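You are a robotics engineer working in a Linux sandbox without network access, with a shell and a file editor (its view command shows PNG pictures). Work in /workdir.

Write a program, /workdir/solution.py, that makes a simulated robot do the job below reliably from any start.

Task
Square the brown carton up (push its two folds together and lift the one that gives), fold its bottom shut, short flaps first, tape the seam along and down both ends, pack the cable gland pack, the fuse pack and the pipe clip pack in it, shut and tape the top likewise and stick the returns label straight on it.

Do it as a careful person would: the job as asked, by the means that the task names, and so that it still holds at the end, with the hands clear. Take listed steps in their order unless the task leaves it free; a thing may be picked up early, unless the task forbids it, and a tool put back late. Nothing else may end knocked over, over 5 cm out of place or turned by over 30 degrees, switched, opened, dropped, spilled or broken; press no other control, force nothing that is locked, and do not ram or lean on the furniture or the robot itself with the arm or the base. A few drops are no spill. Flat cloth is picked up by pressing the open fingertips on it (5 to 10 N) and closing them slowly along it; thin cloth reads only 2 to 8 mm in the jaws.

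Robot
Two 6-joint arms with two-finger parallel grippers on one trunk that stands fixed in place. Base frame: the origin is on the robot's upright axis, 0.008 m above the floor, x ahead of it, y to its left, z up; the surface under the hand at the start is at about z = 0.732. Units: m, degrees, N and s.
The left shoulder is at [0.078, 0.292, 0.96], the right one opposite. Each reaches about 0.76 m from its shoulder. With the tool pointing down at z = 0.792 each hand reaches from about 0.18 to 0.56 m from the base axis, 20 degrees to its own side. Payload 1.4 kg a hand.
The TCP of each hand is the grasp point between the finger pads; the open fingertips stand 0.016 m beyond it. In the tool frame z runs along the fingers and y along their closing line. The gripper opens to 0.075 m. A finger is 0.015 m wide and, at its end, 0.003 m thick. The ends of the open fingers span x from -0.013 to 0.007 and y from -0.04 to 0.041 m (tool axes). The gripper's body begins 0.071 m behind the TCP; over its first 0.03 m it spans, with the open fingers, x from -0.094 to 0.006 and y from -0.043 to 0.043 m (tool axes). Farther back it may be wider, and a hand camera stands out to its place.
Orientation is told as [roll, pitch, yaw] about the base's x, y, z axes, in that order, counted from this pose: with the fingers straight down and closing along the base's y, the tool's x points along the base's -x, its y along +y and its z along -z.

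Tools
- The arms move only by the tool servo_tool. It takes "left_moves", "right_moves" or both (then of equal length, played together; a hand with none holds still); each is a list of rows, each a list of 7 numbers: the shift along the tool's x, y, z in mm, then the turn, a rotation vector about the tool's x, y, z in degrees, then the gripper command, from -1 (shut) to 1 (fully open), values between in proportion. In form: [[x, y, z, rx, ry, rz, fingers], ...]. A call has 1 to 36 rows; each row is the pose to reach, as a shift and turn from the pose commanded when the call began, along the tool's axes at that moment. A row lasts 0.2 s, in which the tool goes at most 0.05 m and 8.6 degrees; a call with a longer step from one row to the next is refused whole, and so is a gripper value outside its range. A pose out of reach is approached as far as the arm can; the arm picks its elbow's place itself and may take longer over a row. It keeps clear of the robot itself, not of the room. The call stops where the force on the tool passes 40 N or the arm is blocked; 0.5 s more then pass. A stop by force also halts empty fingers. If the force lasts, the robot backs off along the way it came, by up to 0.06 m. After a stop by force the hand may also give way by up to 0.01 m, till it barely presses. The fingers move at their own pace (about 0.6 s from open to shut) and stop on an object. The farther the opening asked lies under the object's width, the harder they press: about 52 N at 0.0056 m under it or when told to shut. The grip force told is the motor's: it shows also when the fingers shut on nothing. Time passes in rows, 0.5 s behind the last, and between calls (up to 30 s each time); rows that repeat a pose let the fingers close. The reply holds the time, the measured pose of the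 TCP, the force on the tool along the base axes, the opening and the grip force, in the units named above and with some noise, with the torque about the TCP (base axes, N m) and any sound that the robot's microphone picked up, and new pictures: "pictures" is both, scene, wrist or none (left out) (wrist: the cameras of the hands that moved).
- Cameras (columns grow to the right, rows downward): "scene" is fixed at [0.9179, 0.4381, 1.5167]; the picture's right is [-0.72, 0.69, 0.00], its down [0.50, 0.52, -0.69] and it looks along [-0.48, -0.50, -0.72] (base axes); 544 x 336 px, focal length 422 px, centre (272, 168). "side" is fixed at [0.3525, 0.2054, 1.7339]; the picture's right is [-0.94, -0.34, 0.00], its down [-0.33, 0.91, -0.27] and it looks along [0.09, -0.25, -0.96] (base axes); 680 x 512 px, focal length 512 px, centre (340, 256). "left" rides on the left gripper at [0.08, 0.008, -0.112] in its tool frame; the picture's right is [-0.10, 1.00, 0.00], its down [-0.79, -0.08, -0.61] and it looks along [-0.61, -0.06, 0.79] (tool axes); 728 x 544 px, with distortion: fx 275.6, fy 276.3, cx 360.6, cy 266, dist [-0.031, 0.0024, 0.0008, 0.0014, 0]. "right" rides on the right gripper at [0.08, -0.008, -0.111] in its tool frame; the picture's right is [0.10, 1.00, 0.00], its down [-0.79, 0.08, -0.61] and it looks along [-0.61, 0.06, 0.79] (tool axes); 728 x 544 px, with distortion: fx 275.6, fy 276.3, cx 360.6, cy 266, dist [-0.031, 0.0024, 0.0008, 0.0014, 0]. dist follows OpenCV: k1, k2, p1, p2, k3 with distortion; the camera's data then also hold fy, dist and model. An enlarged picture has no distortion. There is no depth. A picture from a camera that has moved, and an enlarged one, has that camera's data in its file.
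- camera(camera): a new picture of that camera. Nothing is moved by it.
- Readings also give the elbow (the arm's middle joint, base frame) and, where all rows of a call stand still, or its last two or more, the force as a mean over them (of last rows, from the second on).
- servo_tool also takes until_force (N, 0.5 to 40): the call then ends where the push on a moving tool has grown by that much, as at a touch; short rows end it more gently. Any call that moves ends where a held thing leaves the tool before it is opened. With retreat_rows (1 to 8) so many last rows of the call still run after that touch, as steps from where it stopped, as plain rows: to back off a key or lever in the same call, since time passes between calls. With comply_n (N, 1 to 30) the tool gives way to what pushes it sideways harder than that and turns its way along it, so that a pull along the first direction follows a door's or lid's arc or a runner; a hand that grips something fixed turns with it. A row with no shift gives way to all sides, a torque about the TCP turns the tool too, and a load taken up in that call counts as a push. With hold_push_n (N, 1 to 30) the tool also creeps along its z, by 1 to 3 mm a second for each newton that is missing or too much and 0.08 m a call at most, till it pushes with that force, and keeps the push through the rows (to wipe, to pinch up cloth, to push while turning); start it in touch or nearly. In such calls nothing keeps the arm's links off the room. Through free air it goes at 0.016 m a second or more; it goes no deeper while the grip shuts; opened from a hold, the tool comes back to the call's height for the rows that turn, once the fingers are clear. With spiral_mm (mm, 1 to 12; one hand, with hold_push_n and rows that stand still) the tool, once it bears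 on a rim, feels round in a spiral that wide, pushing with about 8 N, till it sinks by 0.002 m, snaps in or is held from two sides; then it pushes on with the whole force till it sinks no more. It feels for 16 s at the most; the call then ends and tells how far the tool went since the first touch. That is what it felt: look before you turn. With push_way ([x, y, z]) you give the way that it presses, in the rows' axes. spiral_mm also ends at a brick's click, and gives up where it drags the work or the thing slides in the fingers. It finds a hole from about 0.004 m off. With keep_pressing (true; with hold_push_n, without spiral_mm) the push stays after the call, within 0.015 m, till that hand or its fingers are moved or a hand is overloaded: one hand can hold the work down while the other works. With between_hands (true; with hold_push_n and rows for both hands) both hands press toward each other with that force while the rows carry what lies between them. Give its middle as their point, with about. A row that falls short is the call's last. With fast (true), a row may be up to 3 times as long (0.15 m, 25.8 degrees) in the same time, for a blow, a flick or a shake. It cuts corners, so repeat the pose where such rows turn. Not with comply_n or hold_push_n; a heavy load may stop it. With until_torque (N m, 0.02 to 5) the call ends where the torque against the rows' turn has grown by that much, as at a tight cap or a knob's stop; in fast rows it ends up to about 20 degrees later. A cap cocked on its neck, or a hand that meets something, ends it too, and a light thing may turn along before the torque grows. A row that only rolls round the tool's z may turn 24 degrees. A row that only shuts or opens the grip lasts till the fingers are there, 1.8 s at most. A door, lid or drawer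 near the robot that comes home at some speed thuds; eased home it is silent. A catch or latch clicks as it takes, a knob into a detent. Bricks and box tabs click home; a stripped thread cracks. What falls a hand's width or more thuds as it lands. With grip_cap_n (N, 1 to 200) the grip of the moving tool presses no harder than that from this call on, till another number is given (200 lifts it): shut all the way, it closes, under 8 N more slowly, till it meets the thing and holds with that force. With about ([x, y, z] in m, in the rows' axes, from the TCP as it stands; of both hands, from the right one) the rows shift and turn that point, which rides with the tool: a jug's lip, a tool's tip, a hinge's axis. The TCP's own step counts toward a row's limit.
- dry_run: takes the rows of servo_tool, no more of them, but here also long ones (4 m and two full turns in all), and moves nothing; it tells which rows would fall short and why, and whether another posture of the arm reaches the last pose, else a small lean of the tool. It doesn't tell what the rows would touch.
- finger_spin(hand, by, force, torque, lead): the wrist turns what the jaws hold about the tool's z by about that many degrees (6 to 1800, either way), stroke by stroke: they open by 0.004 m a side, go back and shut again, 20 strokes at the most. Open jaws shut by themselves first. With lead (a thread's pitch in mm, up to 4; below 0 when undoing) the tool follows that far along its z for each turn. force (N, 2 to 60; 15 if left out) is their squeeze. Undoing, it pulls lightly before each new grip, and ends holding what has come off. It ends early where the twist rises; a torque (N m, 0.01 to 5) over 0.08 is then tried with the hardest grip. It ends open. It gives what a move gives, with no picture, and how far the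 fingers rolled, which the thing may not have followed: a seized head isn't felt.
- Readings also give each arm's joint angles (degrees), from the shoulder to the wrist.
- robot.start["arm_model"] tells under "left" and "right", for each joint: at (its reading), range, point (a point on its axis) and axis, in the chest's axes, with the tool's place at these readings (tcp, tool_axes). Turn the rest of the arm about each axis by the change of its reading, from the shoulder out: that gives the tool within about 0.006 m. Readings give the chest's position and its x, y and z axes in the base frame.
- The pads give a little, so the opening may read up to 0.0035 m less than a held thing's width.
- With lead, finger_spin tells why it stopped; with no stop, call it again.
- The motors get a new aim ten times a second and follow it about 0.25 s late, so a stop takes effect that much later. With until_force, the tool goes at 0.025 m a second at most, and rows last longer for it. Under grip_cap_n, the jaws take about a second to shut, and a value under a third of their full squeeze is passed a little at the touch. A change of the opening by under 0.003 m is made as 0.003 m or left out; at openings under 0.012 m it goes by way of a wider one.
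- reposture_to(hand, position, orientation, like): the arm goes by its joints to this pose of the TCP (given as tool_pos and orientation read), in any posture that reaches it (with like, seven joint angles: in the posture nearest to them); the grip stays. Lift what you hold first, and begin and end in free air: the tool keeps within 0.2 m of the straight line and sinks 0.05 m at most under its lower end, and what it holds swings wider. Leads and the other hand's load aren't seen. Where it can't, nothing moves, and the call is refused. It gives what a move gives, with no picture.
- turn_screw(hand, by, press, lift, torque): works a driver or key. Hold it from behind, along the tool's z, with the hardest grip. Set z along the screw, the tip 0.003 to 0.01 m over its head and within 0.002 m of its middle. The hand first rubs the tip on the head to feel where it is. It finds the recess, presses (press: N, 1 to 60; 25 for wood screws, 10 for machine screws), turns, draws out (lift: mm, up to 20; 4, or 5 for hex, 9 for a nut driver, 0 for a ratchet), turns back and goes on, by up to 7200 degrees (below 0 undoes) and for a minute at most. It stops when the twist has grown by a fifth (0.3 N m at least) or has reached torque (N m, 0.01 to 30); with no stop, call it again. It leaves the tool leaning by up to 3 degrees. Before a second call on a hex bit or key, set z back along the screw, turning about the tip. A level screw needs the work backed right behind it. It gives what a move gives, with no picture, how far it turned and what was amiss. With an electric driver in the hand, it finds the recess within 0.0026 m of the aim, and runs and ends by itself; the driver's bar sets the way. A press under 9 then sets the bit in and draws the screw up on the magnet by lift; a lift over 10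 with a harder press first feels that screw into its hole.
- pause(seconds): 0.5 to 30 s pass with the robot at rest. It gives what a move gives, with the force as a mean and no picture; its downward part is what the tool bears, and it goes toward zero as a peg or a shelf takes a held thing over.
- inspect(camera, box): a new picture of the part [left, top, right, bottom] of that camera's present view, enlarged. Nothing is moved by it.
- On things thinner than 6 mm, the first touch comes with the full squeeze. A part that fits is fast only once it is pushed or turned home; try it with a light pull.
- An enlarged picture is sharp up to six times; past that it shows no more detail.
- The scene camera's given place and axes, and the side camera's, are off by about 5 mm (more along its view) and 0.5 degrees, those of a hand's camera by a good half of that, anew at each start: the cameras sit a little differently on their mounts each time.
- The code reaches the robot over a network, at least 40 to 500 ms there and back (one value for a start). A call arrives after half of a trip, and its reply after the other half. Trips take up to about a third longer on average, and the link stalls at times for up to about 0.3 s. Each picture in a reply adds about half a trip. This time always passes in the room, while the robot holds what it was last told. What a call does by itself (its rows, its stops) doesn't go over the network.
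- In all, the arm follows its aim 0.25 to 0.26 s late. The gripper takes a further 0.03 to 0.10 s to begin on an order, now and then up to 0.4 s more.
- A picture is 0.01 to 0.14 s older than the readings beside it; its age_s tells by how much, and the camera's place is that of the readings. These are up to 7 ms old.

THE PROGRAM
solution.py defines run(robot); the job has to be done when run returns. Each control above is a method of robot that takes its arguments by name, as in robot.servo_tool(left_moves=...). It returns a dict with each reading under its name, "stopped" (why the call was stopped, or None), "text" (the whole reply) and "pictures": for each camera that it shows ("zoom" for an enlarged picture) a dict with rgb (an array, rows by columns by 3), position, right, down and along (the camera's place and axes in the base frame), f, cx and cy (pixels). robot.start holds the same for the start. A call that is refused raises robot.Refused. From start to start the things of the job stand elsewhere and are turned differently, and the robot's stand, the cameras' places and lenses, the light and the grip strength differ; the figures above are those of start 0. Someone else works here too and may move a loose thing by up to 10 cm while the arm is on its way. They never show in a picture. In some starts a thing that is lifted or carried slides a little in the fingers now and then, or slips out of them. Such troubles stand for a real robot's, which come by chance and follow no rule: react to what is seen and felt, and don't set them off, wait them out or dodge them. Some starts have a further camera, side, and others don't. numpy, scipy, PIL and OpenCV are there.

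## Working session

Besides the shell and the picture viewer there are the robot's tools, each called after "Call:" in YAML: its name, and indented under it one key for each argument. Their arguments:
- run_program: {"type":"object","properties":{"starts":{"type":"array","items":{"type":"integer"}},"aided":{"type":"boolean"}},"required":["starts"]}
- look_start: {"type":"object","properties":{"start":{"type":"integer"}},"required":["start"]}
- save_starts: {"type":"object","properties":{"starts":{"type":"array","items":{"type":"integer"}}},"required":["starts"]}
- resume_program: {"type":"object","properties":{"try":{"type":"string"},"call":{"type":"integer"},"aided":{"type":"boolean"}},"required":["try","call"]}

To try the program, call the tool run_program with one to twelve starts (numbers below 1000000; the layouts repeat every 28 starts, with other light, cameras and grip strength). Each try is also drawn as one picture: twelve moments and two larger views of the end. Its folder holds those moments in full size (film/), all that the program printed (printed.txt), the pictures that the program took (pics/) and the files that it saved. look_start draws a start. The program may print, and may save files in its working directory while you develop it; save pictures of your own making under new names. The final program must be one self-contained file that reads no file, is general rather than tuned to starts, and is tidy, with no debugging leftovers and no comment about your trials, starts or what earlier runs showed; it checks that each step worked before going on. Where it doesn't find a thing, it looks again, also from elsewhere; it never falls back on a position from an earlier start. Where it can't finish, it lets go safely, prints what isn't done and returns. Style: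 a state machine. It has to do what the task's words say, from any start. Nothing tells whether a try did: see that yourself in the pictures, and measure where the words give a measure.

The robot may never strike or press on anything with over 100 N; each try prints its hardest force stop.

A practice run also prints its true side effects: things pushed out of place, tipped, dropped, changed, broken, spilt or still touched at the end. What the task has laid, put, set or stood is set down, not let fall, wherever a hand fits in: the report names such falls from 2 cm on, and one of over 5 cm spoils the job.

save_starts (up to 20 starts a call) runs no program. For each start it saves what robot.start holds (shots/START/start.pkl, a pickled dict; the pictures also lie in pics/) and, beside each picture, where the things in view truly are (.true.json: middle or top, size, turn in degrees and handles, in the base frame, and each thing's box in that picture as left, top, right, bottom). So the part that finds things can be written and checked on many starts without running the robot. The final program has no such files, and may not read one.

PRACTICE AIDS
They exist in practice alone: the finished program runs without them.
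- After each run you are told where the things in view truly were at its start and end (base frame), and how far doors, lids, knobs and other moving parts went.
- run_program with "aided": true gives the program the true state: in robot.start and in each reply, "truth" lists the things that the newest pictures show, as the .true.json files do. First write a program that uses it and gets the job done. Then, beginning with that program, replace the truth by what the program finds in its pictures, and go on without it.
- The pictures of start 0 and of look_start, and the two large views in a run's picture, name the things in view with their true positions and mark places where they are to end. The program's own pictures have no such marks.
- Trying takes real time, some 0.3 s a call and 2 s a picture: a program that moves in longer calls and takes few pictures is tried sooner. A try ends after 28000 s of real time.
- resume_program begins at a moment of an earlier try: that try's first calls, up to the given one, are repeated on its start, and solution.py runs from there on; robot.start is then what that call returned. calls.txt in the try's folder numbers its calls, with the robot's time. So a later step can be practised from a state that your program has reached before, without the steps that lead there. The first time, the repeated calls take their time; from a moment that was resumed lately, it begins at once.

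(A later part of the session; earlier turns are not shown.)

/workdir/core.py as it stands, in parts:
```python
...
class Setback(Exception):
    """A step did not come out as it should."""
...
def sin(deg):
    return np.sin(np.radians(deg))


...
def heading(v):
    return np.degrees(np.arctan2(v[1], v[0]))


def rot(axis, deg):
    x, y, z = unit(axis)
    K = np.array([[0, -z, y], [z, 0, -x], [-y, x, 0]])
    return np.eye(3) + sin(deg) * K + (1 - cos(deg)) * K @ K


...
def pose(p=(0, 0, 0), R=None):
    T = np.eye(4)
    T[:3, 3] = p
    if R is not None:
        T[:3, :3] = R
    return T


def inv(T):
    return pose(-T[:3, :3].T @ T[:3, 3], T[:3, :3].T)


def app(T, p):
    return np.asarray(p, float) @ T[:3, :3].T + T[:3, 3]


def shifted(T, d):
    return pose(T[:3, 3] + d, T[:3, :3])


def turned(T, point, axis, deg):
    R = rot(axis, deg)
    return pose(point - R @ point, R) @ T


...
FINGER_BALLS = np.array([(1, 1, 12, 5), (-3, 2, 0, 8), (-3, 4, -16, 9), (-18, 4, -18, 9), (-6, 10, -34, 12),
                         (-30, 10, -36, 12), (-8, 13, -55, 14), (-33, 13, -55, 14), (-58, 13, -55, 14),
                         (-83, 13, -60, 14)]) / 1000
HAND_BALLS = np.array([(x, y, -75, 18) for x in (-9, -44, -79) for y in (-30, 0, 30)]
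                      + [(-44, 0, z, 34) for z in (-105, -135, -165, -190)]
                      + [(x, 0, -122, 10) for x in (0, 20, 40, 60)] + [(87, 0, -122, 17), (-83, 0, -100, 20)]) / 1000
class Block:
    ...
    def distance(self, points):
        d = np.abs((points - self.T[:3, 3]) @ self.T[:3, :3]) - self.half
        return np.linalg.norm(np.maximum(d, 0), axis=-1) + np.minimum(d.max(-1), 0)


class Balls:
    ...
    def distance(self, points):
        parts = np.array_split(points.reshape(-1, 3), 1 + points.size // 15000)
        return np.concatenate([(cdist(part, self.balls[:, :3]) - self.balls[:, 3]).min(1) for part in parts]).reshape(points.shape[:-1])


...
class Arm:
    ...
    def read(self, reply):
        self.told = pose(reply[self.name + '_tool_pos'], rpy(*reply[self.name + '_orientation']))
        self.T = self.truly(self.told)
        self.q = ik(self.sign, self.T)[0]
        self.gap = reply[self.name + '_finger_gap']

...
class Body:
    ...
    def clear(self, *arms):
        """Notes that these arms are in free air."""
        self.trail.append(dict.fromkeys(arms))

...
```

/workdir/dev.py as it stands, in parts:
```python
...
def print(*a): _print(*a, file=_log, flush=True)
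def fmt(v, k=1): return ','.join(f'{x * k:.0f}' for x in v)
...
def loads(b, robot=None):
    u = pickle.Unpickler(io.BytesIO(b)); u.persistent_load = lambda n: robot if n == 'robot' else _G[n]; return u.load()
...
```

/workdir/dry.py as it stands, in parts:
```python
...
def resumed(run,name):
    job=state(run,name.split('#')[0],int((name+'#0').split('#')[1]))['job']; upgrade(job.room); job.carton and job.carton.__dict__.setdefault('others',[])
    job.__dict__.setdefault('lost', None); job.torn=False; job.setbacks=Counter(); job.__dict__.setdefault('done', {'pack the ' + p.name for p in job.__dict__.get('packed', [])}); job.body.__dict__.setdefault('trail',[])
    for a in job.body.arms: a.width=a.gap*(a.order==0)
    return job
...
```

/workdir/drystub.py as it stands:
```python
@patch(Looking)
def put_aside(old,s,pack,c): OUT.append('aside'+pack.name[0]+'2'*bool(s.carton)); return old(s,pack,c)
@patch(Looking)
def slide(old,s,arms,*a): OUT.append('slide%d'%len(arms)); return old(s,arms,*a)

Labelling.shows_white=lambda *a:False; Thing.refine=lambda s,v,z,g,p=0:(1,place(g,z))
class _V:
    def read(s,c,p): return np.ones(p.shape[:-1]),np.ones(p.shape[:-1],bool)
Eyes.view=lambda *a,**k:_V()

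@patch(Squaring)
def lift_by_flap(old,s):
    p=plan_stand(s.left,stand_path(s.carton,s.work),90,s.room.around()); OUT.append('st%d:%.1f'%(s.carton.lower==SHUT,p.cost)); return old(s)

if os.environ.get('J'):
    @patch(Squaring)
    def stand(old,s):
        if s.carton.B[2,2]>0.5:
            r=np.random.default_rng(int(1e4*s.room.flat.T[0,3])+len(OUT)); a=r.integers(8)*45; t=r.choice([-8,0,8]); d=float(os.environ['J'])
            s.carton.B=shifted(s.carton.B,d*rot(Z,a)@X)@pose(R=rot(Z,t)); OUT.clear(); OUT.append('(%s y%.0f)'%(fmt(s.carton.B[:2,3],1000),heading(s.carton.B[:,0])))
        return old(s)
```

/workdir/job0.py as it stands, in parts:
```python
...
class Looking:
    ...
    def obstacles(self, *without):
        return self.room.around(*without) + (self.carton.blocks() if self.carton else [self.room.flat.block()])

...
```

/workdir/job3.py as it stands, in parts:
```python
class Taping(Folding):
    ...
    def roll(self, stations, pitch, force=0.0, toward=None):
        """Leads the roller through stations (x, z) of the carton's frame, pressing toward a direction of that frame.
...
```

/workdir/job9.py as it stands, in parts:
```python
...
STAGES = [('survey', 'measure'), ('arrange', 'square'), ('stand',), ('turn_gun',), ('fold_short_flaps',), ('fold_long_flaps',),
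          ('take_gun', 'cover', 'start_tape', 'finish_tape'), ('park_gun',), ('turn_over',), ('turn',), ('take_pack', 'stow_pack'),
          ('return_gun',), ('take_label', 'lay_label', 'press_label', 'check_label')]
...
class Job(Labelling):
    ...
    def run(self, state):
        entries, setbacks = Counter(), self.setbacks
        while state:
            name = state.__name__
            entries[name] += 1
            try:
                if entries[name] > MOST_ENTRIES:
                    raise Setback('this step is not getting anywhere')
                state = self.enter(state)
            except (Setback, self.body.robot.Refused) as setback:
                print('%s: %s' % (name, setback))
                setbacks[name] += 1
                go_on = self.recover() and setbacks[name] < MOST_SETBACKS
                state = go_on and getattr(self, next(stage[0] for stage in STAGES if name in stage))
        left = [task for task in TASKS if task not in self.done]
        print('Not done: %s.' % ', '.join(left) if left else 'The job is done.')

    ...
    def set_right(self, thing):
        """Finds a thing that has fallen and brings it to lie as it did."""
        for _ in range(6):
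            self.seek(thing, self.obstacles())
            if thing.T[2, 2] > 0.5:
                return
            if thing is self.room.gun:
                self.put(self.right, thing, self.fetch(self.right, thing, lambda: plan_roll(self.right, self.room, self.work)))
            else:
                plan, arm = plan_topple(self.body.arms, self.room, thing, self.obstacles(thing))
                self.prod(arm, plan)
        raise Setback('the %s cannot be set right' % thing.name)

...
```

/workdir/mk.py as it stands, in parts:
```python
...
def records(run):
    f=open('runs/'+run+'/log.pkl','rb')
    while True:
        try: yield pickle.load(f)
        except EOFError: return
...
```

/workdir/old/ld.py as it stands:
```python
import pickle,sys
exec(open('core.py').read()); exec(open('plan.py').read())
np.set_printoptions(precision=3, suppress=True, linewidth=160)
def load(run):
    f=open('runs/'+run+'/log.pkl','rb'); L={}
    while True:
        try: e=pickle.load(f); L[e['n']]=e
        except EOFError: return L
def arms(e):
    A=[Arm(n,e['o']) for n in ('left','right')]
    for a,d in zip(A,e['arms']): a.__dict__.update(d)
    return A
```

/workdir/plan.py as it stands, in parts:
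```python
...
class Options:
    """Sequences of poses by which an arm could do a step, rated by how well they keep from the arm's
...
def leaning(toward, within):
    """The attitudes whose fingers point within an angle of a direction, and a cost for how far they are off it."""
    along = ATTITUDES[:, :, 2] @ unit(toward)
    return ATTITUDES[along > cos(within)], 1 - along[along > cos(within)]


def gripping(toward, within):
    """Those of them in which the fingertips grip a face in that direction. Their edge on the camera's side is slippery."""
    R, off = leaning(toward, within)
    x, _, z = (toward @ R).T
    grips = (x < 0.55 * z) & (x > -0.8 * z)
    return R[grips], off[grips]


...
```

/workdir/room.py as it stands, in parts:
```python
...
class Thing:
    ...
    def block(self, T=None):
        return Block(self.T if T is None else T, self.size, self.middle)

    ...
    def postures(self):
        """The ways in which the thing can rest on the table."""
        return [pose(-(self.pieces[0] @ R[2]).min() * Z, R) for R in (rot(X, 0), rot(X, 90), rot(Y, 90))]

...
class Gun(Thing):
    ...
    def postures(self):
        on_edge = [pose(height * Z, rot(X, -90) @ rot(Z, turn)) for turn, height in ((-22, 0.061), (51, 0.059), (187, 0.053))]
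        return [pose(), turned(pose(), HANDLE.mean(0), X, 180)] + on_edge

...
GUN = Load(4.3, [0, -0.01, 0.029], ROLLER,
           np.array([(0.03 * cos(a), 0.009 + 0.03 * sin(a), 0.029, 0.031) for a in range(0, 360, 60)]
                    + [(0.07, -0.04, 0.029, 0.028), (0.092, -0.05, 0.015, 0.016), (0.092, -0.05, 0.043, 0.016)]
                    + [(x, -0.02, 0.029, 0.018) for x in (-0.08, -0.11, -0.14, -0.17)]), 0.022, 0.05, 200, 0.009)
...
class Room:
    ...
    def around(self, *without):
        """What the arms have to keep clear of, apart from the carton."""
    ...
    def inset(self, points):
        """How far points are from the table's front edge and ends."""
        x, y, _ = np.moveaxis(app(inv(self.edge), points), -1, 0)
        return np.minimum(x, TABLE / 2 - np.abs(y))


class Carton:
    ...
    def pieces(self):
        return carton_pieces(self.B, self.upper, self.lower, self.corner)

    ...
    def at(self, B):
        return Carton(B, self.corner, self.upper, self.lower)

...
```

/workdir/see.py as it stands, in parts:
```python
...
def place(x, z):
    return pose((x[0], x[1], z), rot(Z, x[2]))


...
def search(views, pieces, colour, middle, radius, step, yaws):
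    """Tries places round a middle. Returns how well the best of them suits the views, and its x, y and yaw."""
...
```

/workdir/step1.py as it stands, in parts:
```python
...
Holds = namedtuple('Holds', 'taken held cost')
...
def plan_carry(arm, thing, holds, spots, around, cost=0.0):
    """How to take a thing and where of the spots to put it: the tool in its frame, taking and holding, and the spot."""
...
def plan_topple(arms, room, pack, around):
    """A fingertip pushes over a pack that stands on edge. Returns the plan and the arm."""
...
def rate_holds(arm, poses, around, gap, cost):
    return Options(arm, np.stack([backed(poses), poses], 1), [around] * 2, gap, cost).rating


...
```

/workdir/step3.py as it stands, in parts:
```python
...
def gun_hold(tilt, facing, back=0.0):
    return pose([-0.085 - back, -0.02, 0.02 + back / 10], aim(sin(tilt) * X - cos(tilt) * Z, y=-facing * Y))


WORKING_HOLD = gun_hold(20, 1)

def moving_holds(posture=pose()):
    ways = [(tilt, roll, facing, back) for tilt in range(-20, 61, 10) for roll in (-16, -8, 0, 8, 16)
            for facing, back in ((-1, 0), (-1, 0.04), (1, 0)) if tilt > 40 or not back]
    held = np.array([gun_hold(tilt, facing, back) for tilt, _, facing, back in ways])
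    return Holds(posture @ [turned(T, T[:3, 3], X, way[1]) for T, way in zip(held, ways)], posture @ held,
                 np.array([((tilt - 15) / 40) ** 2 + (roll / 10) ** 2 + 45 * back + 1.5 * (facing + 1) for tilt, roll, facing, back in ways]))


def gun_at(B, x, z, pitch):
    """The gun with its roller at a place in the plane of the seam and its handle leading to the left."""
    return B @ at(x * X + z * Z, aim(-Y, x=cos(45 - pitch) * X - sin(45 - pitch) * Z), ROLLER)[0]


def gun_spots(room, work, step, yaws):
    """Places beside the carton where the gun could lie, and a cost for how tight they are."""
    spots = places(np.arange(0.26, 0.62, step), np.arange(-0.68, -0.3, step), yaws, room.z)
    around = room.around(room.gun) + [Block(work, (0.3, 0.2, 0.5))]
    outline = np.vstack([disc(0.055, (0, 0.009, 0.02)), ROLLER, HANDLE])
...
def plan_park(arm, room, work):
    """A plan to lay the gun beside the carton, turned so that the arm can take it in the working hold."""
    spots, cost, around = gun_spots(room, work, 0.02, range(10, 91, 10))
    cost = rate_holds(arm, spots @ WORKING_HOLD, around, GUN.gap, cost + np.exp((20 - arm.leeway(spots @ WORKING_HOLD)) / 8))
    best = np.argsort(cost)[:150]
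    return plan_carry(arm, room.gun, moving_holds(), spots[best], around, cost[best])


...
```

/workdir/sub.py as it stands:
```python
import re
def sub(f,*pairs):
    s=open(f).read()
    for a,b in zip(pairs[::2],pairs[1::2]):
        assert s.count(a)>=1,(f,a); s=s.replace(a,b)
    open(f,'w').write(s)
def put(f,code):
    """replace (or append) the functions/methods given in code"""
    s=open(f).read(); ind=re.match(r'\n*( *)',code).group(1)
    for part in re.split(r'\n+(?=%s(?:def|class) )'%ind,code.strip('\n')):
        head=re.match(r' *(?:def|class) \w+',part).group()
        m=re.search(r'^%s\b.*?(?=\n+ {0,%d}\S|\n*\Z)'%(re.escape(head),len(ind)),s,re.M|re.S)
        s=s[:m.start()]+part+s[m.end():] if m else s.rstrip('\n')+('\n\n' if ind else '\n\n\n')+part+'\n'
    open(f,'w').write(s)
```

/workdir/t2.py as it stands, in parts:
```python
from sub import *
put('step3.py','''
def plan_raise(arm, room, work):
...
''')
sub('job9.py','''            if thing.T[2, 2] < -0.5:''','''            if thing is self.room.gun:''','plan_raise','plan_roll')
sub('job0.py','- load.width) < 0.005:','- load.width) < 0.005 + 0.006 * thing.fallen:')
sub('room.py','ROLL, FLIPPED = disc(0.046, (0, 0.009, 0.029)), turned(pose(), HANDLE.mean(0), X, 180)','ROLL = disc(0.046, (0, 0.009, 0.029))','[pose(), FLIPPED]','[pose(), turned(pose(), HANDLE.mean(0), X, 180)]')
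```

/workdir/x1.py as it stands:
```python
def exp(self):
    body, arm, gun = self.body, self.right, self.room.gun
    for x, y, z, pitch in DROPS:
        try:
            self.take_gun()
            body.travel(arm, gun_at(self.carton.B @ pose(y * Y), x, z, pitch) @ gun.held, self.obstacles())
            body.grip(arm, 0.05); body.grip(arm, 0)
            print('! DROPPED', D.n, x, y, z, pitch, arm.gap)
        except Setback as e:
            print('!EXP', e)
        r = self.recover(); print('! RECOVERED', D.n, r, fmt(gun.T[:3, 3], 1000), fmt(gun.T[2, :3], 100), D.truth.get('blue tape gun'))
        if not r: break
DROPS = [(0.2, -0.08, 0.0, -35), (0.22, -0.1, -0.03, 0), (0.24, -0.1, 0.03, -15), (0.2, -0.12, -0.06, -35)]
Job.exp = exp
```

```bash
cd /workdir && cat > lg <<'E'
#!/bin/bash
# lg RUN_start from to [drop pattern] : compact log
awk -v a=$2 -v b=$3 '{n=($1+0>0)?$1:$2; if(n+0>0) cur=n+0; if(cur>=a&&cur<=b) print}' runs/${1/_/_start}/log.txt | grep -vE "${4:-^$}" | sed -E "${S:-s/ # wall.*//}" | cut -c1-${W:-160}
E
chmod +x lg; ./lg 125_78 228 999 settle
```

```text
  228 grip r 443,-531,744 e -1,1,-1 F 1,0,-0 g 22
  229 fetch r 593,-413,784 e -0,4,-2 F 0,-0,-0 g 22
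~ 230 hold ('-1,0,-4', '0,0,0', '461,-484,781') ('466,-487,781', 1)
  231 travel r 516,-277,863 e -1,1,-3 F 0,-0,1 g 22
!SOUND 232 ['thud']
  232 grip r 543,-281,890 e 27,-3,24 F -0,0,-3 g 50
  233 grip r 546,-282,892 e 29,-4,26 F -1,-0,-2 g 0
! DROPPED 233 0.2 -0.08 0.0 -35 0.0
  234 come_away l 442,-7,978 e -4,-4,-3 F 2,2,4 g 0 | r 546,-282,892 e 29,-4,26 F -1,-0,-2 g 0
  235 travel r 307,-301,1021 e -1,-1,-1 F -0,0,3 g 0
  236 retrace l 442,-7,978 e -4,-4,-3 F 2,2,4 g 0
  237 retrace l 429,-20,946 e -1,-2,-7 F 1,1,3 g 0
  238 retrace l 418,-34,928 e 4,-3,10 F 1,-1,0 g 0
  239 retrace l 417,-34,934 e 2,-3,5 F 0,1,2 g 0
  240 retrace l 415,-31,944 e -3,-3,5 F 1,1,3 g 0
  241 retrace l 416,-28,948 e -5,-3,1 F 1,2,3 g 0
  242 retrace l 419,-25,949 e -5,-3,-5 F 1,2,4 g 0
  243 retrace l 423,-21,954 e -4,-3,-4 F 1,2,4 g 0
  244 retrace l 427,-17,958 e -4,-3,-4 F 1,2,4 g 0
  245 retrace l 433,-10,964 e -4,-2,-4 F 1,2,4 g 0
  246 retrace l 433,-10,964 e -4,-2,-4 F 1,2,4 g 0
  247 retrace l 442,-7,973 e -3,-2,-5 F 1,1,4 g 0
  248 travel l 305,298,1027 e -3,-2,5 F 1,1,-7 g 0
  249 travel r 415,-266,958 e 0,-1,-4 F 0,-0,1 g 0
~ 250 tape gun False 1 share 0.97 False ('603,-371,788', 130.0) 0,0,100 90
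  251 travel r 465,-322,976 e -3,1,-5 F 0,-0,-0 g 0
~ 252 tape gun False 2 share 0.97 False ('603,-371,788', 130.0) 0,0,100 90
  253 travel r 436,-488,939 e 1,2,-4 F 1,-1,-2 g 0
~ 254 tape gun True 3 share 0.61 ('600,-325', 131) ('603,-371,788', 130.0) 37,-93,0 90
recover: the right arm cannot reach
  255 come_away l 304,297,1027 e -3,-3,5 F 1,1,-8 g 0 | r 436,-488,939 e 1,2,-4 F 1,-1,-2 g 0
  256 travel l 304,297,1027 e -3,-3,5 F 1,1,-8 g 0
  257 travel r 305,-301,1018 e -2,-1,-4 F -0,0,2 g 0
  258 travel r 396,-382,1031 e -1,2,-7 F 1,-1,-1 g 0
~ 259 tape gun False 1 share 0.61 False ('603,-371,788', 130.0) 37,-93,0 90
  260 travel r 552,-373,932 e 3,-1,-2 F 0,0,1 g 0
~ 261 tape gun False 2 share 0.61 False ('603,-371,788', 130.0) 37,-93,0 90
  262 travel r 483,-490,867 e 1,0,-7 F -0,0,3 g 0
~ 263 tape gun True 3 share 0.49 ('599,-325', 130) ('603,-371,788', 130.0) 37,-93,0 90
recover: the right arm cannot reach
  264 come_away l 304,297,1027 e -3,-3,5 F 1,1,-8 g 0 | r 482,-491,867 e 1,-0,-7 F -0,0,3 g 0
  265 travel l 304,297,1027 e -3,-3,5 F 1,1,-8 g 0
  266 travel r 304,-300,1020 e -4,-0,-2 F -0,-0,1 g 0
  267 travel r 397,-382,1032 e 0,1,-7 F 1,-1,-1 g 0
~ 268 tape gun False 1 share 0.49 False ('603,-371,788', 130.0) 37,-93,0 90
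  269 travel r 546,-371,926 e -2,1,-8 F -1,0,1 g 0
~ 270 tape gun False 2 share 0.49 False ('603,-371,788', 130.0) 37,-93,0 90
  271 travel r 481,-490,867 e -0,-0,-7 F -1,0,3 g 0
~ 272 tape gun True 3 share 0.49 ('600,-325', 130) ('603,-371,788', 130.0) 37,-93,0 90
recover: the right arm cannot reach
! RECOVERED 272 False 600,-325,801 37,-93,0 {'name': 'blue tape gun', 'centre': [0.603, -0.371, 0.788], 'size': [0.307, 0.125, 0.058], 'yaw': 130.0, 'tilt': 90,
Not done: tape the bottom, pack the cable gland pack, pack the fuse pack, pack the pipe clip pack, fold the top, tape the top, put the tape gun back, stick the 
= end 272 289s wall 88 bbf=52 fbf=53 lbf=89 rbf=89 @367,-148,865 y-42 t90
```

```bash
cd /workdir && sed -n '/^class Options/,/^# ---/p' plan.py | head -90; python3 - <<'E'
import re
s=open('step1.py').read()
for n in ('rate_holds','plan_carry','spacing','in_reach','plan_draw','plan_slide','plan_topple','plan_shove'):
    m=re.search(r'^def %s\b.*?(?=\n+\S|\Z)'%n,s,re.M|re.S); print(m.group() if m else n+' -')
E
```

```text
class Options:
    """Sequences of poses by which an arm could do a step, rated by how well they keep from the arm's
    limits and from the obstacles, which are given for each pose. The fingers' ends may touch things."""

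    def __init__(self, arm, poses, obstacles, gaps=0.0, cost=0.0, most=400, touch=True):
        poses = np.asarray(poses)
        free = arm.leeway(poses).min(1)
        cost = cost + 3 * np.exp(-free.clip(0) / 7)
        order = np.array([k for k in np.argsort(cost) if free[k] > 3], int)
        if len(order) > most:
            order = order[(np.linspace(0, 1, most) ** 2 * (len(order) - most)).astype(int) + np.arange(most)]
        if not len(order):
            raise Setback('the %s arm cannot reach' % arm.name)
        q = ik(arm.sign, poses[order])[0]
        balls = np.stack([arm.balls(q[:, k], g) for k, g in enumerate(np.broadcast_to(gaps, q.shape[1]))], 1)
        rest = np.delete(balls, [0, 1, 10, 11], -2) if touch else balls
        wanted = np.linalg.norm(rest[0, 0, :, :3] - app(poses[order[0], 0], TIP), axis=-1)
        wanted = np.clip(0.3 * wanted, 0.005 if touch else 0.02, 0.03)
        room = np.min([(o.distance(rest[:, k, :, :3]) - rest[:, k, :, 3]) / wanted
                       for k, some in enumerate(obstacles) for o in some + TRUNK], (0, 2))
        fits = room > -0.1
        if not fits.any():
            raise Setback('the %s arm has no room' % arm.name)
        self.poses, self.balls = poses[order][fits], balls[fits]
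        self.cost = (cost[order] + 3 * np.exp(-3 * room))[fits]
        self.rating = np.full(len(poses), np.inf)
        self.rating[order[fits]] = self.cost

    def beside(self, balls):
        """The costs with the other arm's balls, given for each pose, in the way."""
        room = np.min([(Balls(theirs).distance(mine[..., :3]) - mine[..., 3]).min(1)
                       for mine, theirs in zip(np.swapaxes(self.balls, 0, 1), cycle(balls))], 0)
        return self.cost + 4 * np.exp(-room / 0.015), room

    def best(self, balls=None):
        cost, room = (self.cost, np.ones(len(self.cost))) if balls is None else self.beside(balls)
        k = cost.argmin()
        if room[k] < 0.004:
            raise Setback('the arms would be in each other\'s way')
        return Plan(self.poses[k], self.balls[k], cost[k])


Plan = namedtuple('Plan', 'poses balls cost')


def together(a, b):
    """The best plans for two arms that go through their poses side by side."""
    found = []
    for i in {0, a.beside(b.balls[b.cost.argmin()])[0].argmin()}:
        for _ in range(2):
            j = b.beside(a.balls[i])[0].argmin()
            cost = a.beside(b.balls[j])[0]
            i = cost.argmin()
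        found.append((cost[i] + b.cost[j], j))
    j = min(found)[1]
    return a.best(b.balls[j]), Plan(b.poses[j], b.balls[j], b.cost[j])


def leaning(toward, within):
    """The attitudes whose fingers point within an angle of a direction, and a cost for how far they are off it."""
    along = ATTITUDES[:, :, 2] @ unit(toward)
    return ATTITUDES[along > cos(within)], 1 - along[along > cos(within)]


def gripping(toward, within):
    """Those of them in which the fingertips grip a face in that direction. Their edge on the camera's side is slippery."""
    R, off = leaning(toward, within)
    x, _, z = (toward @ R).T
    grips = (x < 0.55 * z) & (x > -0.8 * z)
    return R[grips], off[grips]


# ---------------------------------------------------------------- the carton
def rate_holds(arm, poses, around, gap, cost):
    return Options(arm, np.stack([backed(poses), poses], 1), [around] * 2, gap, cost).rating
def plan_carry(arm, thing, holds, spots, around, cost=0.0):
    """How to take a thing and where of the spots to put it: the tool in its frame, taking and holding, and the spot."""
    gap = thing.load.gap
    taking = rate_holds(arm, thing.T @ holds.taken, around, gap, holds.cost)
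    good = np.flatnonzero(taking < taking.min() + 2.5)
    putting = rate_holds(arm, (spots[:, None] @ holds.held[good]).reshape(-1, 4, 4), around, gap,
                         np.add.outer(cost + np.zeros(len(spots)), taking[good]).ravel())
    spot, k = divmod(putting.argmin(), len(good))
    return holds.taken[good[k]], holds.held[good[k]], spots[spot]
spacing -
def in_reach(arm, room, pack):
    holds = pack_holds(pack)
    with suppress(Setback):
        return rate_holds(arm, pack.T @ holds.taken, room.around(pack), OPEN, holds.cost).min() < 5
def plan_draw(room, pack, obstacles):
    """A straight path that brings a pack nearer to the left arm."""
    home = np.array([0.35, 0.3, room.z]) - pack.T[:3, 3]
    paths = np.array([[shifted(pack.T, t * rot(Z, turn) @ unit(home)) for t in np.linspace(0, length, 6)]
                      for turn in range(-60, 61, 10) for length in (0.06, 0.1, 0.14, 0.18)])
    ends = paths[:, -1, :3, 3]
    free = np.minimum(spacing(paths[:, 1:], rim(*pack.size[:2], 0.01), obstacles).min(1), room.inset(ends) - 0.05)
    return paths[(np.linalg.norm(ends - pack.T[:3, 3] - home, axis=1) + 0.1 * np.exp(-free / 0.01)).argmin()]

def plan_slide(arms, path, choices, obstacles):
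    """Each arm has a choice of points to press on, the best one first."""
    R, off = gripping(-Z, 61)
    options = [Options(arm, np.concatenate([at([app(T, point) for T in path] + [app(path[0], point + 0.03 * Z)], R) for point in points]),
                       [obstacles] * (len(path) + 1), 0, np.add.outer(range(len(points)), 2 * off).ravel())
               for arm, points in zip(arms, choices)]
    return [plan._replace(poses=plan.poses[:-1]) for plan in (together(*options) if len(arms) == 2 else [options[0].best()])]
def plan_topple(arms, room, pack, around):
    """A fingertip pushes over a pack that stands on edge. Returns the plan and the arm."""
    middle, thick, found = app(pack.T, pack.middle), pack.size[2], []
    for push, arm in product((pack.T[:3, 2], -pack.T[:3, 2]), arms):
        landing, (R, off) = middle + 0.06 * push, gripping(push, 61)
        tight = np.exp((0.04 - min(room.inset(landing), *(o.distance(landing) for o in around[1:]))) / 0.02)
        poses = at([middle + 0.75 * (middle[2] - room.z) * Z + (d - thick / 2) * push for d in (-0.025, 0.008 + 0.9 * thick)], R)
        with suppress(Setback):
            found.append((Options(arm, poses, [around + [pack.block()], around], 0, 2 * off + tight).best(), arm))
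    if not found:
        raise Setback('the %s is out of reach' % pack.name)
    return min(found, key=lambda way: way[0].cost)
def plan_shove(arms, carton, there, around):
    """One fingertip pushes low on a wall, so that the carton slides and turns toward a pose. Returns the plan and the arm."""
    B, found = carton.B, []
    up, half = B[2, :3].round(), np.array([0.114, 0.079, 0.05])
    wanted = np.r_[(there - B)[:2, 3], 0.3 * np.radians(wrap(heading(there[:, 0]) - heading(B[:, 0])))]
    for out, along, arm in product([out for out in (X, -X, Y, -Y) if not out @ up], (-0.8, 0, 0.8), arms):
        lever, push = B[:3, :3] @ (half * (out + along * cross(up, out))), -B[:3, :3] @ out
        spin = cross(lever, push)[2] / (0.1 ** 2 + lever @ lever)
        motion = np.r_[(push - spin * cross(Z, lever))[:2], 0.3 * spin]
        length = min(0.05, wanted @ motion / (motion @ motion))
        if length > 0.005:
            R, off = gripping(push, 61)
            poses = at([B[:3, 3] + lever - 0.04 * Z + d * push for d in (-0.025, length)], R)
            with suppress(Setback):
                cost = 2 * off + 200 * np.linalg.norm(wanted - length * motion)
                found.append((Options(arm, poses, [around + carton.blocks(), around], 0, cost).best(), arm))
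    if not found:
        raise Setback('the carton is out of reach')
    return min(found, key=lambda way: way[0].cost)
```

```bash
cd /workdir && cat > g1.py <<'E'
import sys; sys.argv=sys.argv[:1]; exec(open('dry.py').read())
job=resumed('124_start78','take_gun'); job=job[0] if isinstance(job,tuple) else job
room,arm=job.room,job.right; gun=room.gun
def holds2(tilts,rolls,posture=pose()):
    ways=[(t,r,f,b) for t in tilts for r in rolls for f in (-1,1) for b in (0,0.04)]
    held=np.array([gun_hold(t,f,b) for t,_,f,b in ways])
    return Holds(posture@[turned(T,T[:3,3],X,w[1]) for T,w in zip(held,ways)],posture@held,np.zeros(len(ways)))
for name,H in (('now',moving_holds()),('wide',holds2(range(-40,71,10),(-16,0,16))),('wider',holds2(range(-40,71,10),(-30,-16,0,16,30)))):
    _print(name)
    for y in (-0.3,-0.4,-0.5,-0.6):
        row=[]
        for x in (0.42,0.48,0.54,0.6,0.66):
            s=''
            for yaw in range(0,360,30):
                try: ok=rate_holds(arm,place((x,y,yaw),room.z)@H.taken,room.around(gun)[:1],GUN.gap,H.cost).min()<99
                except Setback: ok=False
                s+='.' if ok else 'X'
            row.append(s)
        _print(y,*row)
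# clearance of hand to roll for negative tilts
for t in (-20,-30,-40,-50):
    for f in (-1,1):
        o=[]
        for b in (0,0.02,0.04):
            finger=FINGER_BALLS+[0,0.011,0,0]; L=np.vstack([finger,finger*[1,-1,1,1],HAND_BALLS]); P=app(gun_hold(t,f,b),L[:,:3])
            dr=np.hypot(P[:,0],P[:,1]-0.009)-0.053; dz=P[:,2]-0.056
            o.append(round(1000*(np.where((dr>0)&(dz>0),np.hypot(dr,dz),np.maximum(dr,dz))-L[:,3]).min()))
        _print(t,f,o)
E
python3 g1.py
```

```text
now
-0.3 ............ ............ ............ .....XXX.... ...XXXXXX...
-0.4 ............ ............ ............ ....XXXX.... ...XXXXX....
-0.5 ............ ............ .....XX..... ....XXXX.... ..XXXXXXX...
-0.6 ............ ....XX...... ...XXXX..... ..XXXXXX.... ..XXXXXXX...
wide
-0.3 ............ ............ ............ ............ ...XXXX.....
-0.4 ............ ............ ............ ............ ...XXXX.....
-0.5 ............ ............ ............ .....X...... ..XXXXXXX...
-0.6 ............ ............ ............ ..XXXXX..... ..XXXXXXX...
wider
-0.3 ............ ............ ............ ............ ......X.....
-0.4 ............ ............ ............ ............ .....XX.....
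-0.5 ............ ............ ............ ............ ....XXX.....
-0.6 ............ ............ ............ ....XX...... ..XXXXXX....
-20 -1 [-22, -20, -18]
-20 1 [14, 32, 36]
-30 -1 [-40, -38, -36]
-30 1 [5, 11, 13]
-40 -1 [-49, -55, -44]
-40 1 [-3, -13, -11]
-50 -1 [-59, -64, -54]
-50 1 [-9, -17, -32]
```

```bash
cd /workdir && cat > g1.py <<'E'
exec(open('ld.py').read())
for f in (-1,1):
  for t in range(-30,71,10):
        o=[]
        for b in (0,0.02,0.04):
            finger=FINGER_BALLS+[0,0.011,0,0]; L=np.vstack([finger,finger*[1,-1,1,1],HAND_BALLS]); P=app(gun_hold(t,f,b),L[:,:3])
            dr=np.hypot(P[:,0],P[:,1]-0.009)-0.053; dz=P[:,2]-0.056
            o.append(round(1000*(np.where((dr>0)&(dz>0),np.hypot(dr,dz),np.maximum(dr,dz))-L[:,3]).min()))
        print(f,t,o,end=' | ')
  print()
for r in sorted(glob.glob('runs/124*'))+sorted(glob.glob('runs/119*')):
    o=[]
    for k,n,b in mk.records(r[5:]):
        if k=='move' and (b'fetch' in b or 1):
            pass
    L=open(r+'/log.txt').read().split('\n')
    ns=[int(l.split()[0]) for l in L if l.startswith('  ') and l.split()[1:3]==['grip','r'] and 18<int(l.split()[9])<30]
    for k,n,b in mk.records(r[5:]):
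        if k=='move' and n in ns:
            a=loads(b)['arms'][1]; T=a.T if hasattr(a,'T') else a[0]
            o.append('%d:%.0f'%(n,np.degrees(np.arcsin(T[2,0]))))
    print(r[5:],*o)
E
python3 g1.py 2>&1 | tail -n 22
```

```text
-1 -30 [-40, -38, -36] | -1 -20 [-22, -20, -18] | -1 -10 [-15, -4, -1] | -1 0 [-9, 7, 13] | -1 10 [-2, 17, 27] | -1 20 [6, 26, 40] | -1 30 [14, 34, 53] | -1 40 [22, 42, 61] | -1 50 [20, 40, 60] | -1 60 [19, 39, 58] | -1 70 [18, 38, 57] | 
1 -30 [5, 11, 13] | 1 -20 [14, 32, 36] | 1 -10 [20, 40, 56] | 1 0 [26, 46, 66] | 1 10 [26, 45, 65] | 1 20 [24, 43, 63] | 1 30 [22, 42, 61] | 1 40 [20, 40, 60] | 1 50 [19, 39, 58] | 1 60 [18, 38, 57] | 1 70 [17, 37, 57] | 
124_start77 146:-10 253:20 597:20 726:-10
124_start78 122:-40 226:20 574:20 675:-40
124_start79 124:-10 227:20 552:20 653:-10
124_start80 183:-10 288:20 613:20 737:-10
124_start81 163:-20 265:20 579:20 686:-20
124_start82
124_start86 158:-10 263:20 598:20 703:-10
124_start87 160:-10 263:20 1103:20 1201:-10
119_start27 182:-20 285:20
119_start57 190:-10 297:20 455:20 469:20 845:20 1001:-10
119_start66
119_start69
119_start71 148:-10 253:20 604:20
119_start75 155:-30 262:20 567:20 687:-30
119_start76 123:-10 228:20 664:20 792:20 876:-10
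119_start90 155:-10 259:20
```

```bash
cd /workdir && cat job1.py
```

```text
class Squaring(Looking):
    """From the flat carton to the tube that stands bottom up."""

    def arrange(self):
        """Makes room: puts packs aside and slides the flat carton to where both hands can get at its folds."""
        room, body = self.room, self.body
        if self.carton and self.glimpse():
            return self.stand
        self.carton, self.work = None, plan_place(room)
        for _ in range(4):
            self.sight(room.flat)
            path, claimed = plan_layout(body.arms, room, self.work)
            for pack in room.packs:
                if pack.block().distance(claimed).min() < 0.01:
                    self.put_aside(pack, claimed)
            if len(path) == 1:
                return self.square
            choices = [(0, 0.1, 0.01), (-0.04, 0.15, 0.01), (-0.09, 0.16, 0.01)], [(0, -0.1, 0.011)]
            self.slide(body.arms, path, [points @ path[3, :3, :3] for points in choices], room.around())
            room.flat.T = path[-1]
        raise Setback('the flat carton does not slide into place')

    def square(self):
        """Pushes the folds together, lifts the right one, and folds the carton well past square, since it springs back.
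        With each attempt the right finger meets its fold at another height."""
        body, room = self.body, self.room
        slants = rate_squaring(body.arms, room.flat.T[None], room.around(*room.packs))[1][0]
        gap = (0.011, 0.007, 0.014)[self.setbacks['square'] % 3]

        def ways(stage, force, down=(0, 0), raised=0.0):
            A, B = (room.flat.T @ T for T in at_folds(*stage, slants=slants, gap=gap))
            push = force * unit(app(B, TIP) - app(A, TIP))
            return (Way(A, push * [1, 1, 0] - down[0] * Z, 0),
                    Way(shifted(B, raised * Z), -push - down[1] * Z, np.interp(stage[0], [20, 45], [gap, 0.025])))

        def squeeze(*steps, speed=0.06):
            for step in steps:
                body.move(*ways(*step), speed=speed)
                if max(np.linalg.norm(arm.error()) for arm in body.arms) > 0.045:
                    raise Setback('a finger has slipped off its fold')
            return np.linalg.norm(app(self.left.T, TIP) - app(self.right.T, TIP))

        def let_go():
            body.move(*(backed(arm.goal, 0.05) for arm in body.arms), speed=0.1)

        flat, beside = (2,), (2, 0, 0.035, 0.009)
        self.bring({arm: Way(shifted(way.T, 0.04 * Z), gap=way.gap) for arm, way in zip(body.arms, ways(beside, 0))})
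        if not self.sight(room.flat):
            return self.arrange
        span = squeeze((beside, 0), (beside, 0, (4, 3)), (flat, 8, (4, 3)), (flat, 12, (5, 4)), speed=0.05)
        squeeze((flat, 14, (5, -1), 0.02), (flat, 21, (6, -1), 0.03), speed=0.04)
        if squeeze(((18,), 20, (5, 0)), ((26,), 16, (4, 0)), ((34,), 13, (4, 0))) > span - 0.018:
            squeeze(((18,), 13, (4, 0)), (flat, 10), (beside, 0))
            let_go()
            raise Setback('the carton has not opened')
        squeeze(((45,), 9, (4, 0)), ((57,), 6, (4, 0)), ((70,), 5, (3, 0)))
        squeeze(*((overfolded(corner), 5, (-0.5, -0.5)) for corner in (90, 110, 125, 140)), speed=0.08)
        body.wait(8)
        squeeze(((120, 22, 0.08), 3), ((97, 0, 0.09), 1.5), ((88, 0, 0.09), 0.5), ((80, 0, 0.09, 0.012), 0))
        let_go()
        self.carton = Carton(room.flat.T @ LYING)
        self.locate()
        if abs(self.carton.corner - 90) < 15:
            self.done.add('square the carton')
        return self.stand

    def stand(self):
        """Takes the lying carton by its upper flap and stands it on its other end."""
        if self.carton.B[2, 2] > 0.5:
            return self.take_pack if self.carton.upper_end() == 'top' else self.turn_gun
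        self.lift_by_flap()
        return self.stand

    def lift_by_flap(self):
        """Where the hand cannot get at the flap, the carton is only brought back to where it ought to lie."""
        body, arm, carton = self.body, self.left, self.carton
        path = stand_path(carton, self.work)
        try:
            poses, balls, _ = plan_stand(arm, path, carton.corner, self.room.around())
        except Setback:
            return self.lift_by_walls(0.02 * Y, 0.102, self.work @ ON_ITS_SIDE if carton.lower == SHUT else self.room.flat.T @ LYING)
        self.stand_by(self.right, [Balls(balls.reshape(-1, 4))] + [block for B in path for block in carton.at(B).blocks()])
        body.travel(arm, poses[0], self.obstacles(), 0.05)
        if self.moved():
            return
        body.go(arm, [poses[1], Way(shifted(poses[1], 0.005 * Z), gap=0.018)], speed=0.1)
        if body.grip(arm, 0, 40) < 0.001:
            raise Setback('the flap was missed')
        arm.carry(1.0, app(inv(poses[2]), path[1, :3, 3]))
        standing = shifted(self.work, -carton.ends()[0] * Z)
        carton.others = [standing, carton.B]
        body.go(arm, list(poses[2:-2]), speed=0.12)
        body.settle(arm)
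        body.go(arm, poses[-2], speed=0.04)
        carton.B = standing
        arm.carry()
        body.go(arm, [poses[-2], Way(poses[-2], gap=0.012)], rest=3)
        body.grip(arm, 0.05)
        body.go(arm, poses[-1], speed=0.1)
        self.locate()

    def lift_by_walls(self, pivot, height, there):
        """Both hands lift the carton between two fingertips, under which it is free to swing, and set it down in a new pose."""
        body, carton = self.body, self.carton
        try:
            path, plans = plan_lift(body.arms, carton, there, pivot, self.room.z + height, self.room.around())
        except Setback:
            return self.shove(there)

        def lead(k, squeeze, lift=0.0, speed=0.06):
            body.move(*(Way(plan.poses[k], arm.sign * squeeze * path[k][:3, 0] + lift * Z) for arm, plan in zip(body.arms, plans)), speed=speed)
            if max(np.linalg.norm(arm.error()) for arm in body.arms) > 0.016:
                body.move(*(shifted(arm.goal, -0.03 * arm.sign * path[k][:3, 0]) for arm in body.arms), speed=speed)
                body.clear(*body.arms)
                raise Setback('the carton has slipped from between the hands')

        self.bring({arm: Way(plan.poses[0], gap=0) for arm, plan in zip(body.arms, plans)})
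        if self.moved():
            return
        body.settle(*body.arms)
        for squeeze in (0, 3, SQUEEZE):
            lead(1, squeeze)
        carton.others = [there, path[3] @ inv(path[2]) @ carton.B]
        for k in (2, 3, 4, 5):
            lead(k, SQUEEZE, 0.5, 0.04)
        carton.B = there
        for k, squeeze in ((5, 3), (5, 0), (6, 0)):
            lead(k, squeeze)
        for arm in body.arms:
            self.rest(arm, self.obstacles())
        self.locate()

    def shove(self, there):
        plan, arm = plan_shove(self.body.arms, self.carton, there, self.room.around())
        self.prod(arm, plan, self.moved)
        self.locate()

    def centre(self, loose=()):
        """Finds the standing carton, and brings it back to the work place if it has strayed."""
        for _ in range(3):
            B = self.locate(loose)
            off, turn = np.linalg.norm((B - self.work)[:2, 3] - [0.01, 0]), heading(B[:, 0]) - heading(self.work[:, 0])
            if off < 0.04 and -6 < turn < 10 and overreach(B) < max(0.015, overreach(self.work) + 0.012):
                break
            if self.carton.lower == OPENED and max(self.carton.upper) < 30:
                self.lift_by_flap()
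            else:
                height = -self.carton.ends()[0]
                self.lift_by_walls(0.02 * Z, height + 0.023, shifted(self.work, height * Z))
        return self.carton.B
```

```bash
cd /workdir && python3 - <<'E'
from sub import *
put('step3.py','''def moving_holds(posture=pose()):
    """Ways to take the gun by its handle, clear of the roll. Taken with the jaws askew, it rights itself between them."""
    grips = ([(tilt, -1, 0) for tilt in range(10, 61, 10)] + [(0, -1, 0.015), (50, -1, 0.04), (60, -1, 0.04)]
             + [(tilt, 1, 0) for tilt in range(-30, 61, 10)])
    ways = [(*grip, roll) for grip in grips for roll in (-28, -16, -8, 0, 8, 16, 28)]
    held = np.array([shifted(gun_hold(*grip), max(0, 0.025 * sin(abs(roll)) - 0.005) * Z) for *grip, roll in ways])
    cost = [((tilt - 15) / 40) ** 2 + (roll / 10) ** 2 + 45 * back + 1.5 * (facing + 1) for tilt, facing, back, roll in ways]
    return Holds(posture @ [turned(T, T[:3, 3], X, way[-1]) for T, way in zip(held, ways)], posture @ held, np.array(cost))


def plan_roll(arm, room, work):
    """A plan to roll the gun from its hub onto its edge, with room to be pushed over from there."""
    spots, cost, around = gun_spots(room, work, 0.04, range(0, 360, 15))
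    on_edge = shifted(turned(pose(), rot(Z, 22) @ (0.061 * Y), rot(Z, 22) @ X, -100), 0.01 * Z)
    holds, best = moving_holds(shifted(turned(pose(), WORKING_HOLD[:3, 3], X, 180), 0.012 * Z)), np.argsort(cost)[:400]
    return plan_carry(arm, room.gun, holds, spots[best] @ on_edge, around, cost[best])
''')
put('step1.py','''def plan_topple(arms, room, thing, around):
    """A fingertip pushes over a thing that stands on edge: the gun onto its plate, a pack onto either face.
    Returns the plan and the arm."""
    thick, found = thing.size[2], []
    middle = app(thing.T, [*thing.pieces[0].mean(0)[:2], thick / 2])
    for side, arm in product([-1] if thing is room.gun else [-1, 1], arms):
        push = side * thing.T[:3, 2]
        landing, (R, off) = middle + 0.06 * push, gripping(push, 61)
        tight = np.exp((0.04 - min(room.inset(landing), *(o.distance(landing) for o in around[1:]))) / 0.02)
        poses = at([middle + 0.65 * (middle[2] - room.z) * Z + (d - thick / 2) * push for d in (-0.025, 0.008 + 0.9 * thick)], R)
        with suppress(Setback):
            found.append((Options(arm, poses, [around + [thing.block()], around], 0, 2 * off + tight).best(), arm))
    if not found:
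        raise Setback('the %s is out of reach' % thing.name)
    return min(found, key=lambda way: way[0].cost)
''')
sub('job9.py',"""            if thing is self.room.gun:
                self.put""","""            if thing.T[2, 2] < -0.5:
                self.put""","""            entries[name] += 1
""","""            entries[name] += 1
            first = next(stage[0] for stage in STAGES if name in stage)
            if name == first:
                self.body.clear(*self.body.arms)
""","getattr(self, next(stage[0] for stage in STAGES if name in stage))","getattr(self, first)")
E
echo "STAGES.append(('exp',))" >> x1.py
cat > g1.py <<'E'
import sys; sys.argv=sys.argv[:1]; exec(open('dry.py').read())
job=resumed('124_start78','take_gun'); job=job[0] if isinstance(job,tuple) else job
room,arm=job.room,job.right; gun=room.gun
def tryit(f):
    try: return f()
    except Setback: return None
P=gun.postures()
for name,k in (('flat',0),('hub',1),('edge',2)):
    _print(name)
    for y in (-0.35,-0.45,-0.55):
        row=[]
        for x in (0.42,0.5,0.58,0.64):
            s=''
            for yaw in range(0,360,30):
                gun.T=place((x,y,yaw),room.z)@P[k]
                if k==2: r=tryit(lambda: plan_topple(job.body.arms,room,gun,job.obstacles(gun))); s+=r[1].name[0] if r else 'X'
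                else:
                    H=moving_holds() if k==0 else moving_holds(shifted(turned(pose(), WORKING_HOLD[:3, 3], X, 180), 0.012 * Z))
                    s+='X' if tryit(lambda: rate_holds(arm,gun.T@H.taken,job.obstacles(gun),GUN.gap,H.cost).min()) is None else '.'
            row.append(s)
        _print(y,*row)
for yaw in range(0,360,45):
    gun.T=place((0.5,-0.42,yaw),room.z)@P[1]; r=tryit(lambda: plan_roll(arm,room,job.work))
    gun.T=place((0.56,-0.42,yaw),room.z); r2=tryit(lambda: plan_park(arm,room,job.work))
    _print(yaw, r and (fmt(r[2][:3,3],1000),round(heading(r[2][:,0])),fmt((r[2]@r[1])[:3,2],100)), r2 and (fmt(r2[2][:3,3],1000),round(heading(r2[2][:,0]))))
E
time python3 g1.py
```

```text
flat
-0.35 ............ ............ ............ .....XXX....
-0.45 ............ ............ ............ ....XXX.....
-0.55 ............ ............ ....XXX..... ...XXXXX....
hub
-0.35 ............ ............ ............ .....XXX....
-0.45 ............ ............ ............ ....XXX.....
-0.55 ............ ............ ....XXX..... ...XXXXX....
edge
-0.35 rrrrrrrrXXXX XrrrrrrrXXXX XrrrrrrXXXXX rrrrrrrXXXXX
-0.45 rrrrrrrXXXrr rrrrrrrXXXXr rrrrrrrXXXXr rrrrrrrXXXXr
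-0.55 rrrrrrrXXXrr rrrrrrrXXXrr rrrrrrrXXXXr rrrrrrrXXXXr
0 ('623,-577,810', -139, '46,-88,-11') ('460,-420,740', 60)
45 ('623,-577,810', -139, '46,-88,-11') ('460,-420,740', 60)
90 ('623,-577,810', -139, '46,-88,-11') ('460,-420,740', 60)
135 ('530,-591,810', 176, '34,-88,-33') ('440,-420,740', 70)
180 ('490,-591,810', 176, '34,-88,-33') ('440,-420,740', 70)
225 ('530,-591,810', 176, '34,-88,-33') ('440,-440,740', 60)
270 ('530,-591,810', 176, '34,-88,-33') ('460,-420,740', 60)
315 ('623,-577,810', -139, '46,-88,-11') ('460,-420,740', 60)
real	0m9.681s
user	0m9.432s
sys	0m0.150s
```

```bash
cd /workdir && python3 - <<'E'
from sub import *
sub('step1.py',"middle + 0.06 * push, gripping(push, 61)","middle + 0.06 * push, leaning(push, 112)")
s=open('g1.py').read()
s=s.replace("(('flat',0),('hub',1),('edge',2))","(('edge',2),)")
s+='''    gun.T=r[2]@inv(shifted(turned(pose(), rot(Z, 22) @ (0.061 * Y), rot(Z, 22) @ X, -100), 0.01 * Z))@turned(pose(), rot(Z, 22) @ (0.061 * Y), rot(Z, 22) @ X, -90)
    t=tryit(lambda: plan_topple(job.body.arms,room,gun,job.obstacles(gun))); _print('   ',fmt(gun.T[2],100), t and (t[0].cost, fmt(t[0].poses[0,:3,2],100), fmt(t[0].poses[0,:3,0],100), fmt(-gun.T[:3,2],100)))
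'''
open('g1.py','w').write(s)
E
python3 g1.py
```

```text
edge
-0.35 rrrrrrrrrrrr rrrrrrrrrrrr rrrrrrrrrXrr rrrrrrrrXXXr
-0.45 rrrrrrrrrrrr rrrrrrrrrrrr rrrrrrrrXXrr rrrrrrrrXXrr
-0.55 rrrrrrrrrrrr rrrrrrrrXrrr rrrrrrrrXXrr rrrrrrrXXXrr
0 ('623,-577,810', -139, '46,-88,-11') ('460,-420,740', 60)
    37,-93,0,80 None
45 ('623,-577,810', -139, '46,-88,-11') ('460,-420,740', 60)
    37,-93,0,80 None
90 ('623,-577,810', -139, '46,-88,-11') ('460,-420,740', 60)
    37,-93,0,80 None
135 ('530,-591,810', 176, '34,-88,-33') ('440,-420,740', 70)
    37,-93,0,80 (np.float64(1.3150384737247716), '88,34,-34', '-48,65,-59', '14,99,-0')
180 ('490,-591,810', 176, '34,-88,-33') ('440,-420,740', 70)
    37,-93,0,80 (np.float64(1.2966280542795796), '80,34,-50', '13,71,69', '14,99,-0')
225 ('530,-591,810', 176, '34,-88,-33') ('440,-440,740', 60)
    37,-93,0,80 (np.float64(1.3150384737247716), '88,34,-34', '-48,65,-59', '14,99,-0')
270 ('530,-591,810', 176, '34,-88,-33') ('460,-420,740', 60)
    37,-93,0,80 (np.float64(1.3150384737247716), '88,34,-34', '-48,65,-59', '14,99,-0')
315 ('623,-577,810', -139, '46,-88,-11') ('460,-420,740', 60)
    37,-93,0,80 None
```

```bash
cd /workdir && python3 - <<'E'
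from sub import *
sub('step3.py',"gun_spots(room, work, 0.04, range(0, 360, 15))","gun_spots(room, work, 0.03, range(90, 171, 10))")
E
python3 g1.py | tail -n 16 | cut -c1-110; python3 mk.py 124_start78 take_gun as=exp x1.py
```

```text
0 ('515,-660,810', -164, '5,-99,-11') ('460,-420,740', 60)
    37,-93,0,80 (np.float64(3.9858747825421554), '97,18,-17', '-19,98,-8', '-21,98,-0')
45 ('515,-660,810', -164, '5,-99,-11') ('460,-420,740', 60)
    37,-93,0,80 (np.float64(3.9858747825421554), '97,18,-17', '-19,98,-8', '-21,98,-0')
90 ('515,-660,810', -164, '5,-99,-11') ('460,-420,740', 60)
    37,-93,0,80 (np.float64(3.9858747825421554), '97,18,-17', '-19,98,-8', '-21,98,-0')
135 ('520,-601,810', 176, '34,-88,-33') ('440,-420,740', 70)
    37,-93,0,80 (np.float64(1.38862204661906), '88,34,-34', '-47,45,-76', '14,99,-0')
180 ('520,-571,810', 176, '34,-88,-33') ('440,-420,740', 70)
    37,-93,0,80 (np.float64(1.167687170757344), '80,49,-34', '-31,-15,-94', '14,99,-0')
225 ('562,-572,810', -174, '49,-80,-33') ('440,-440,740', 60)
    37,-93,0,80 (np.float64(1.7092072182738174), '92,35,-17', '-33,94,10', '-3,100,-0')
270 ('520,-601,810', 176, '34,-88,-33') ('460,-420,740', 60)
    37,-93,0,80 (np.float64(1.38862204661906), '88,34,-34', '-47,45,-76', '14,99,-0')
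315 ('515,-660,810', -164, '5,-99,-11') ('460,-420,740', 60)
    37,-93,0,80 (np.float64(3.9858747825421554), '97,18,-17', '-19,98,-8', '-21,98,-0')
resume 124_start78 215
```

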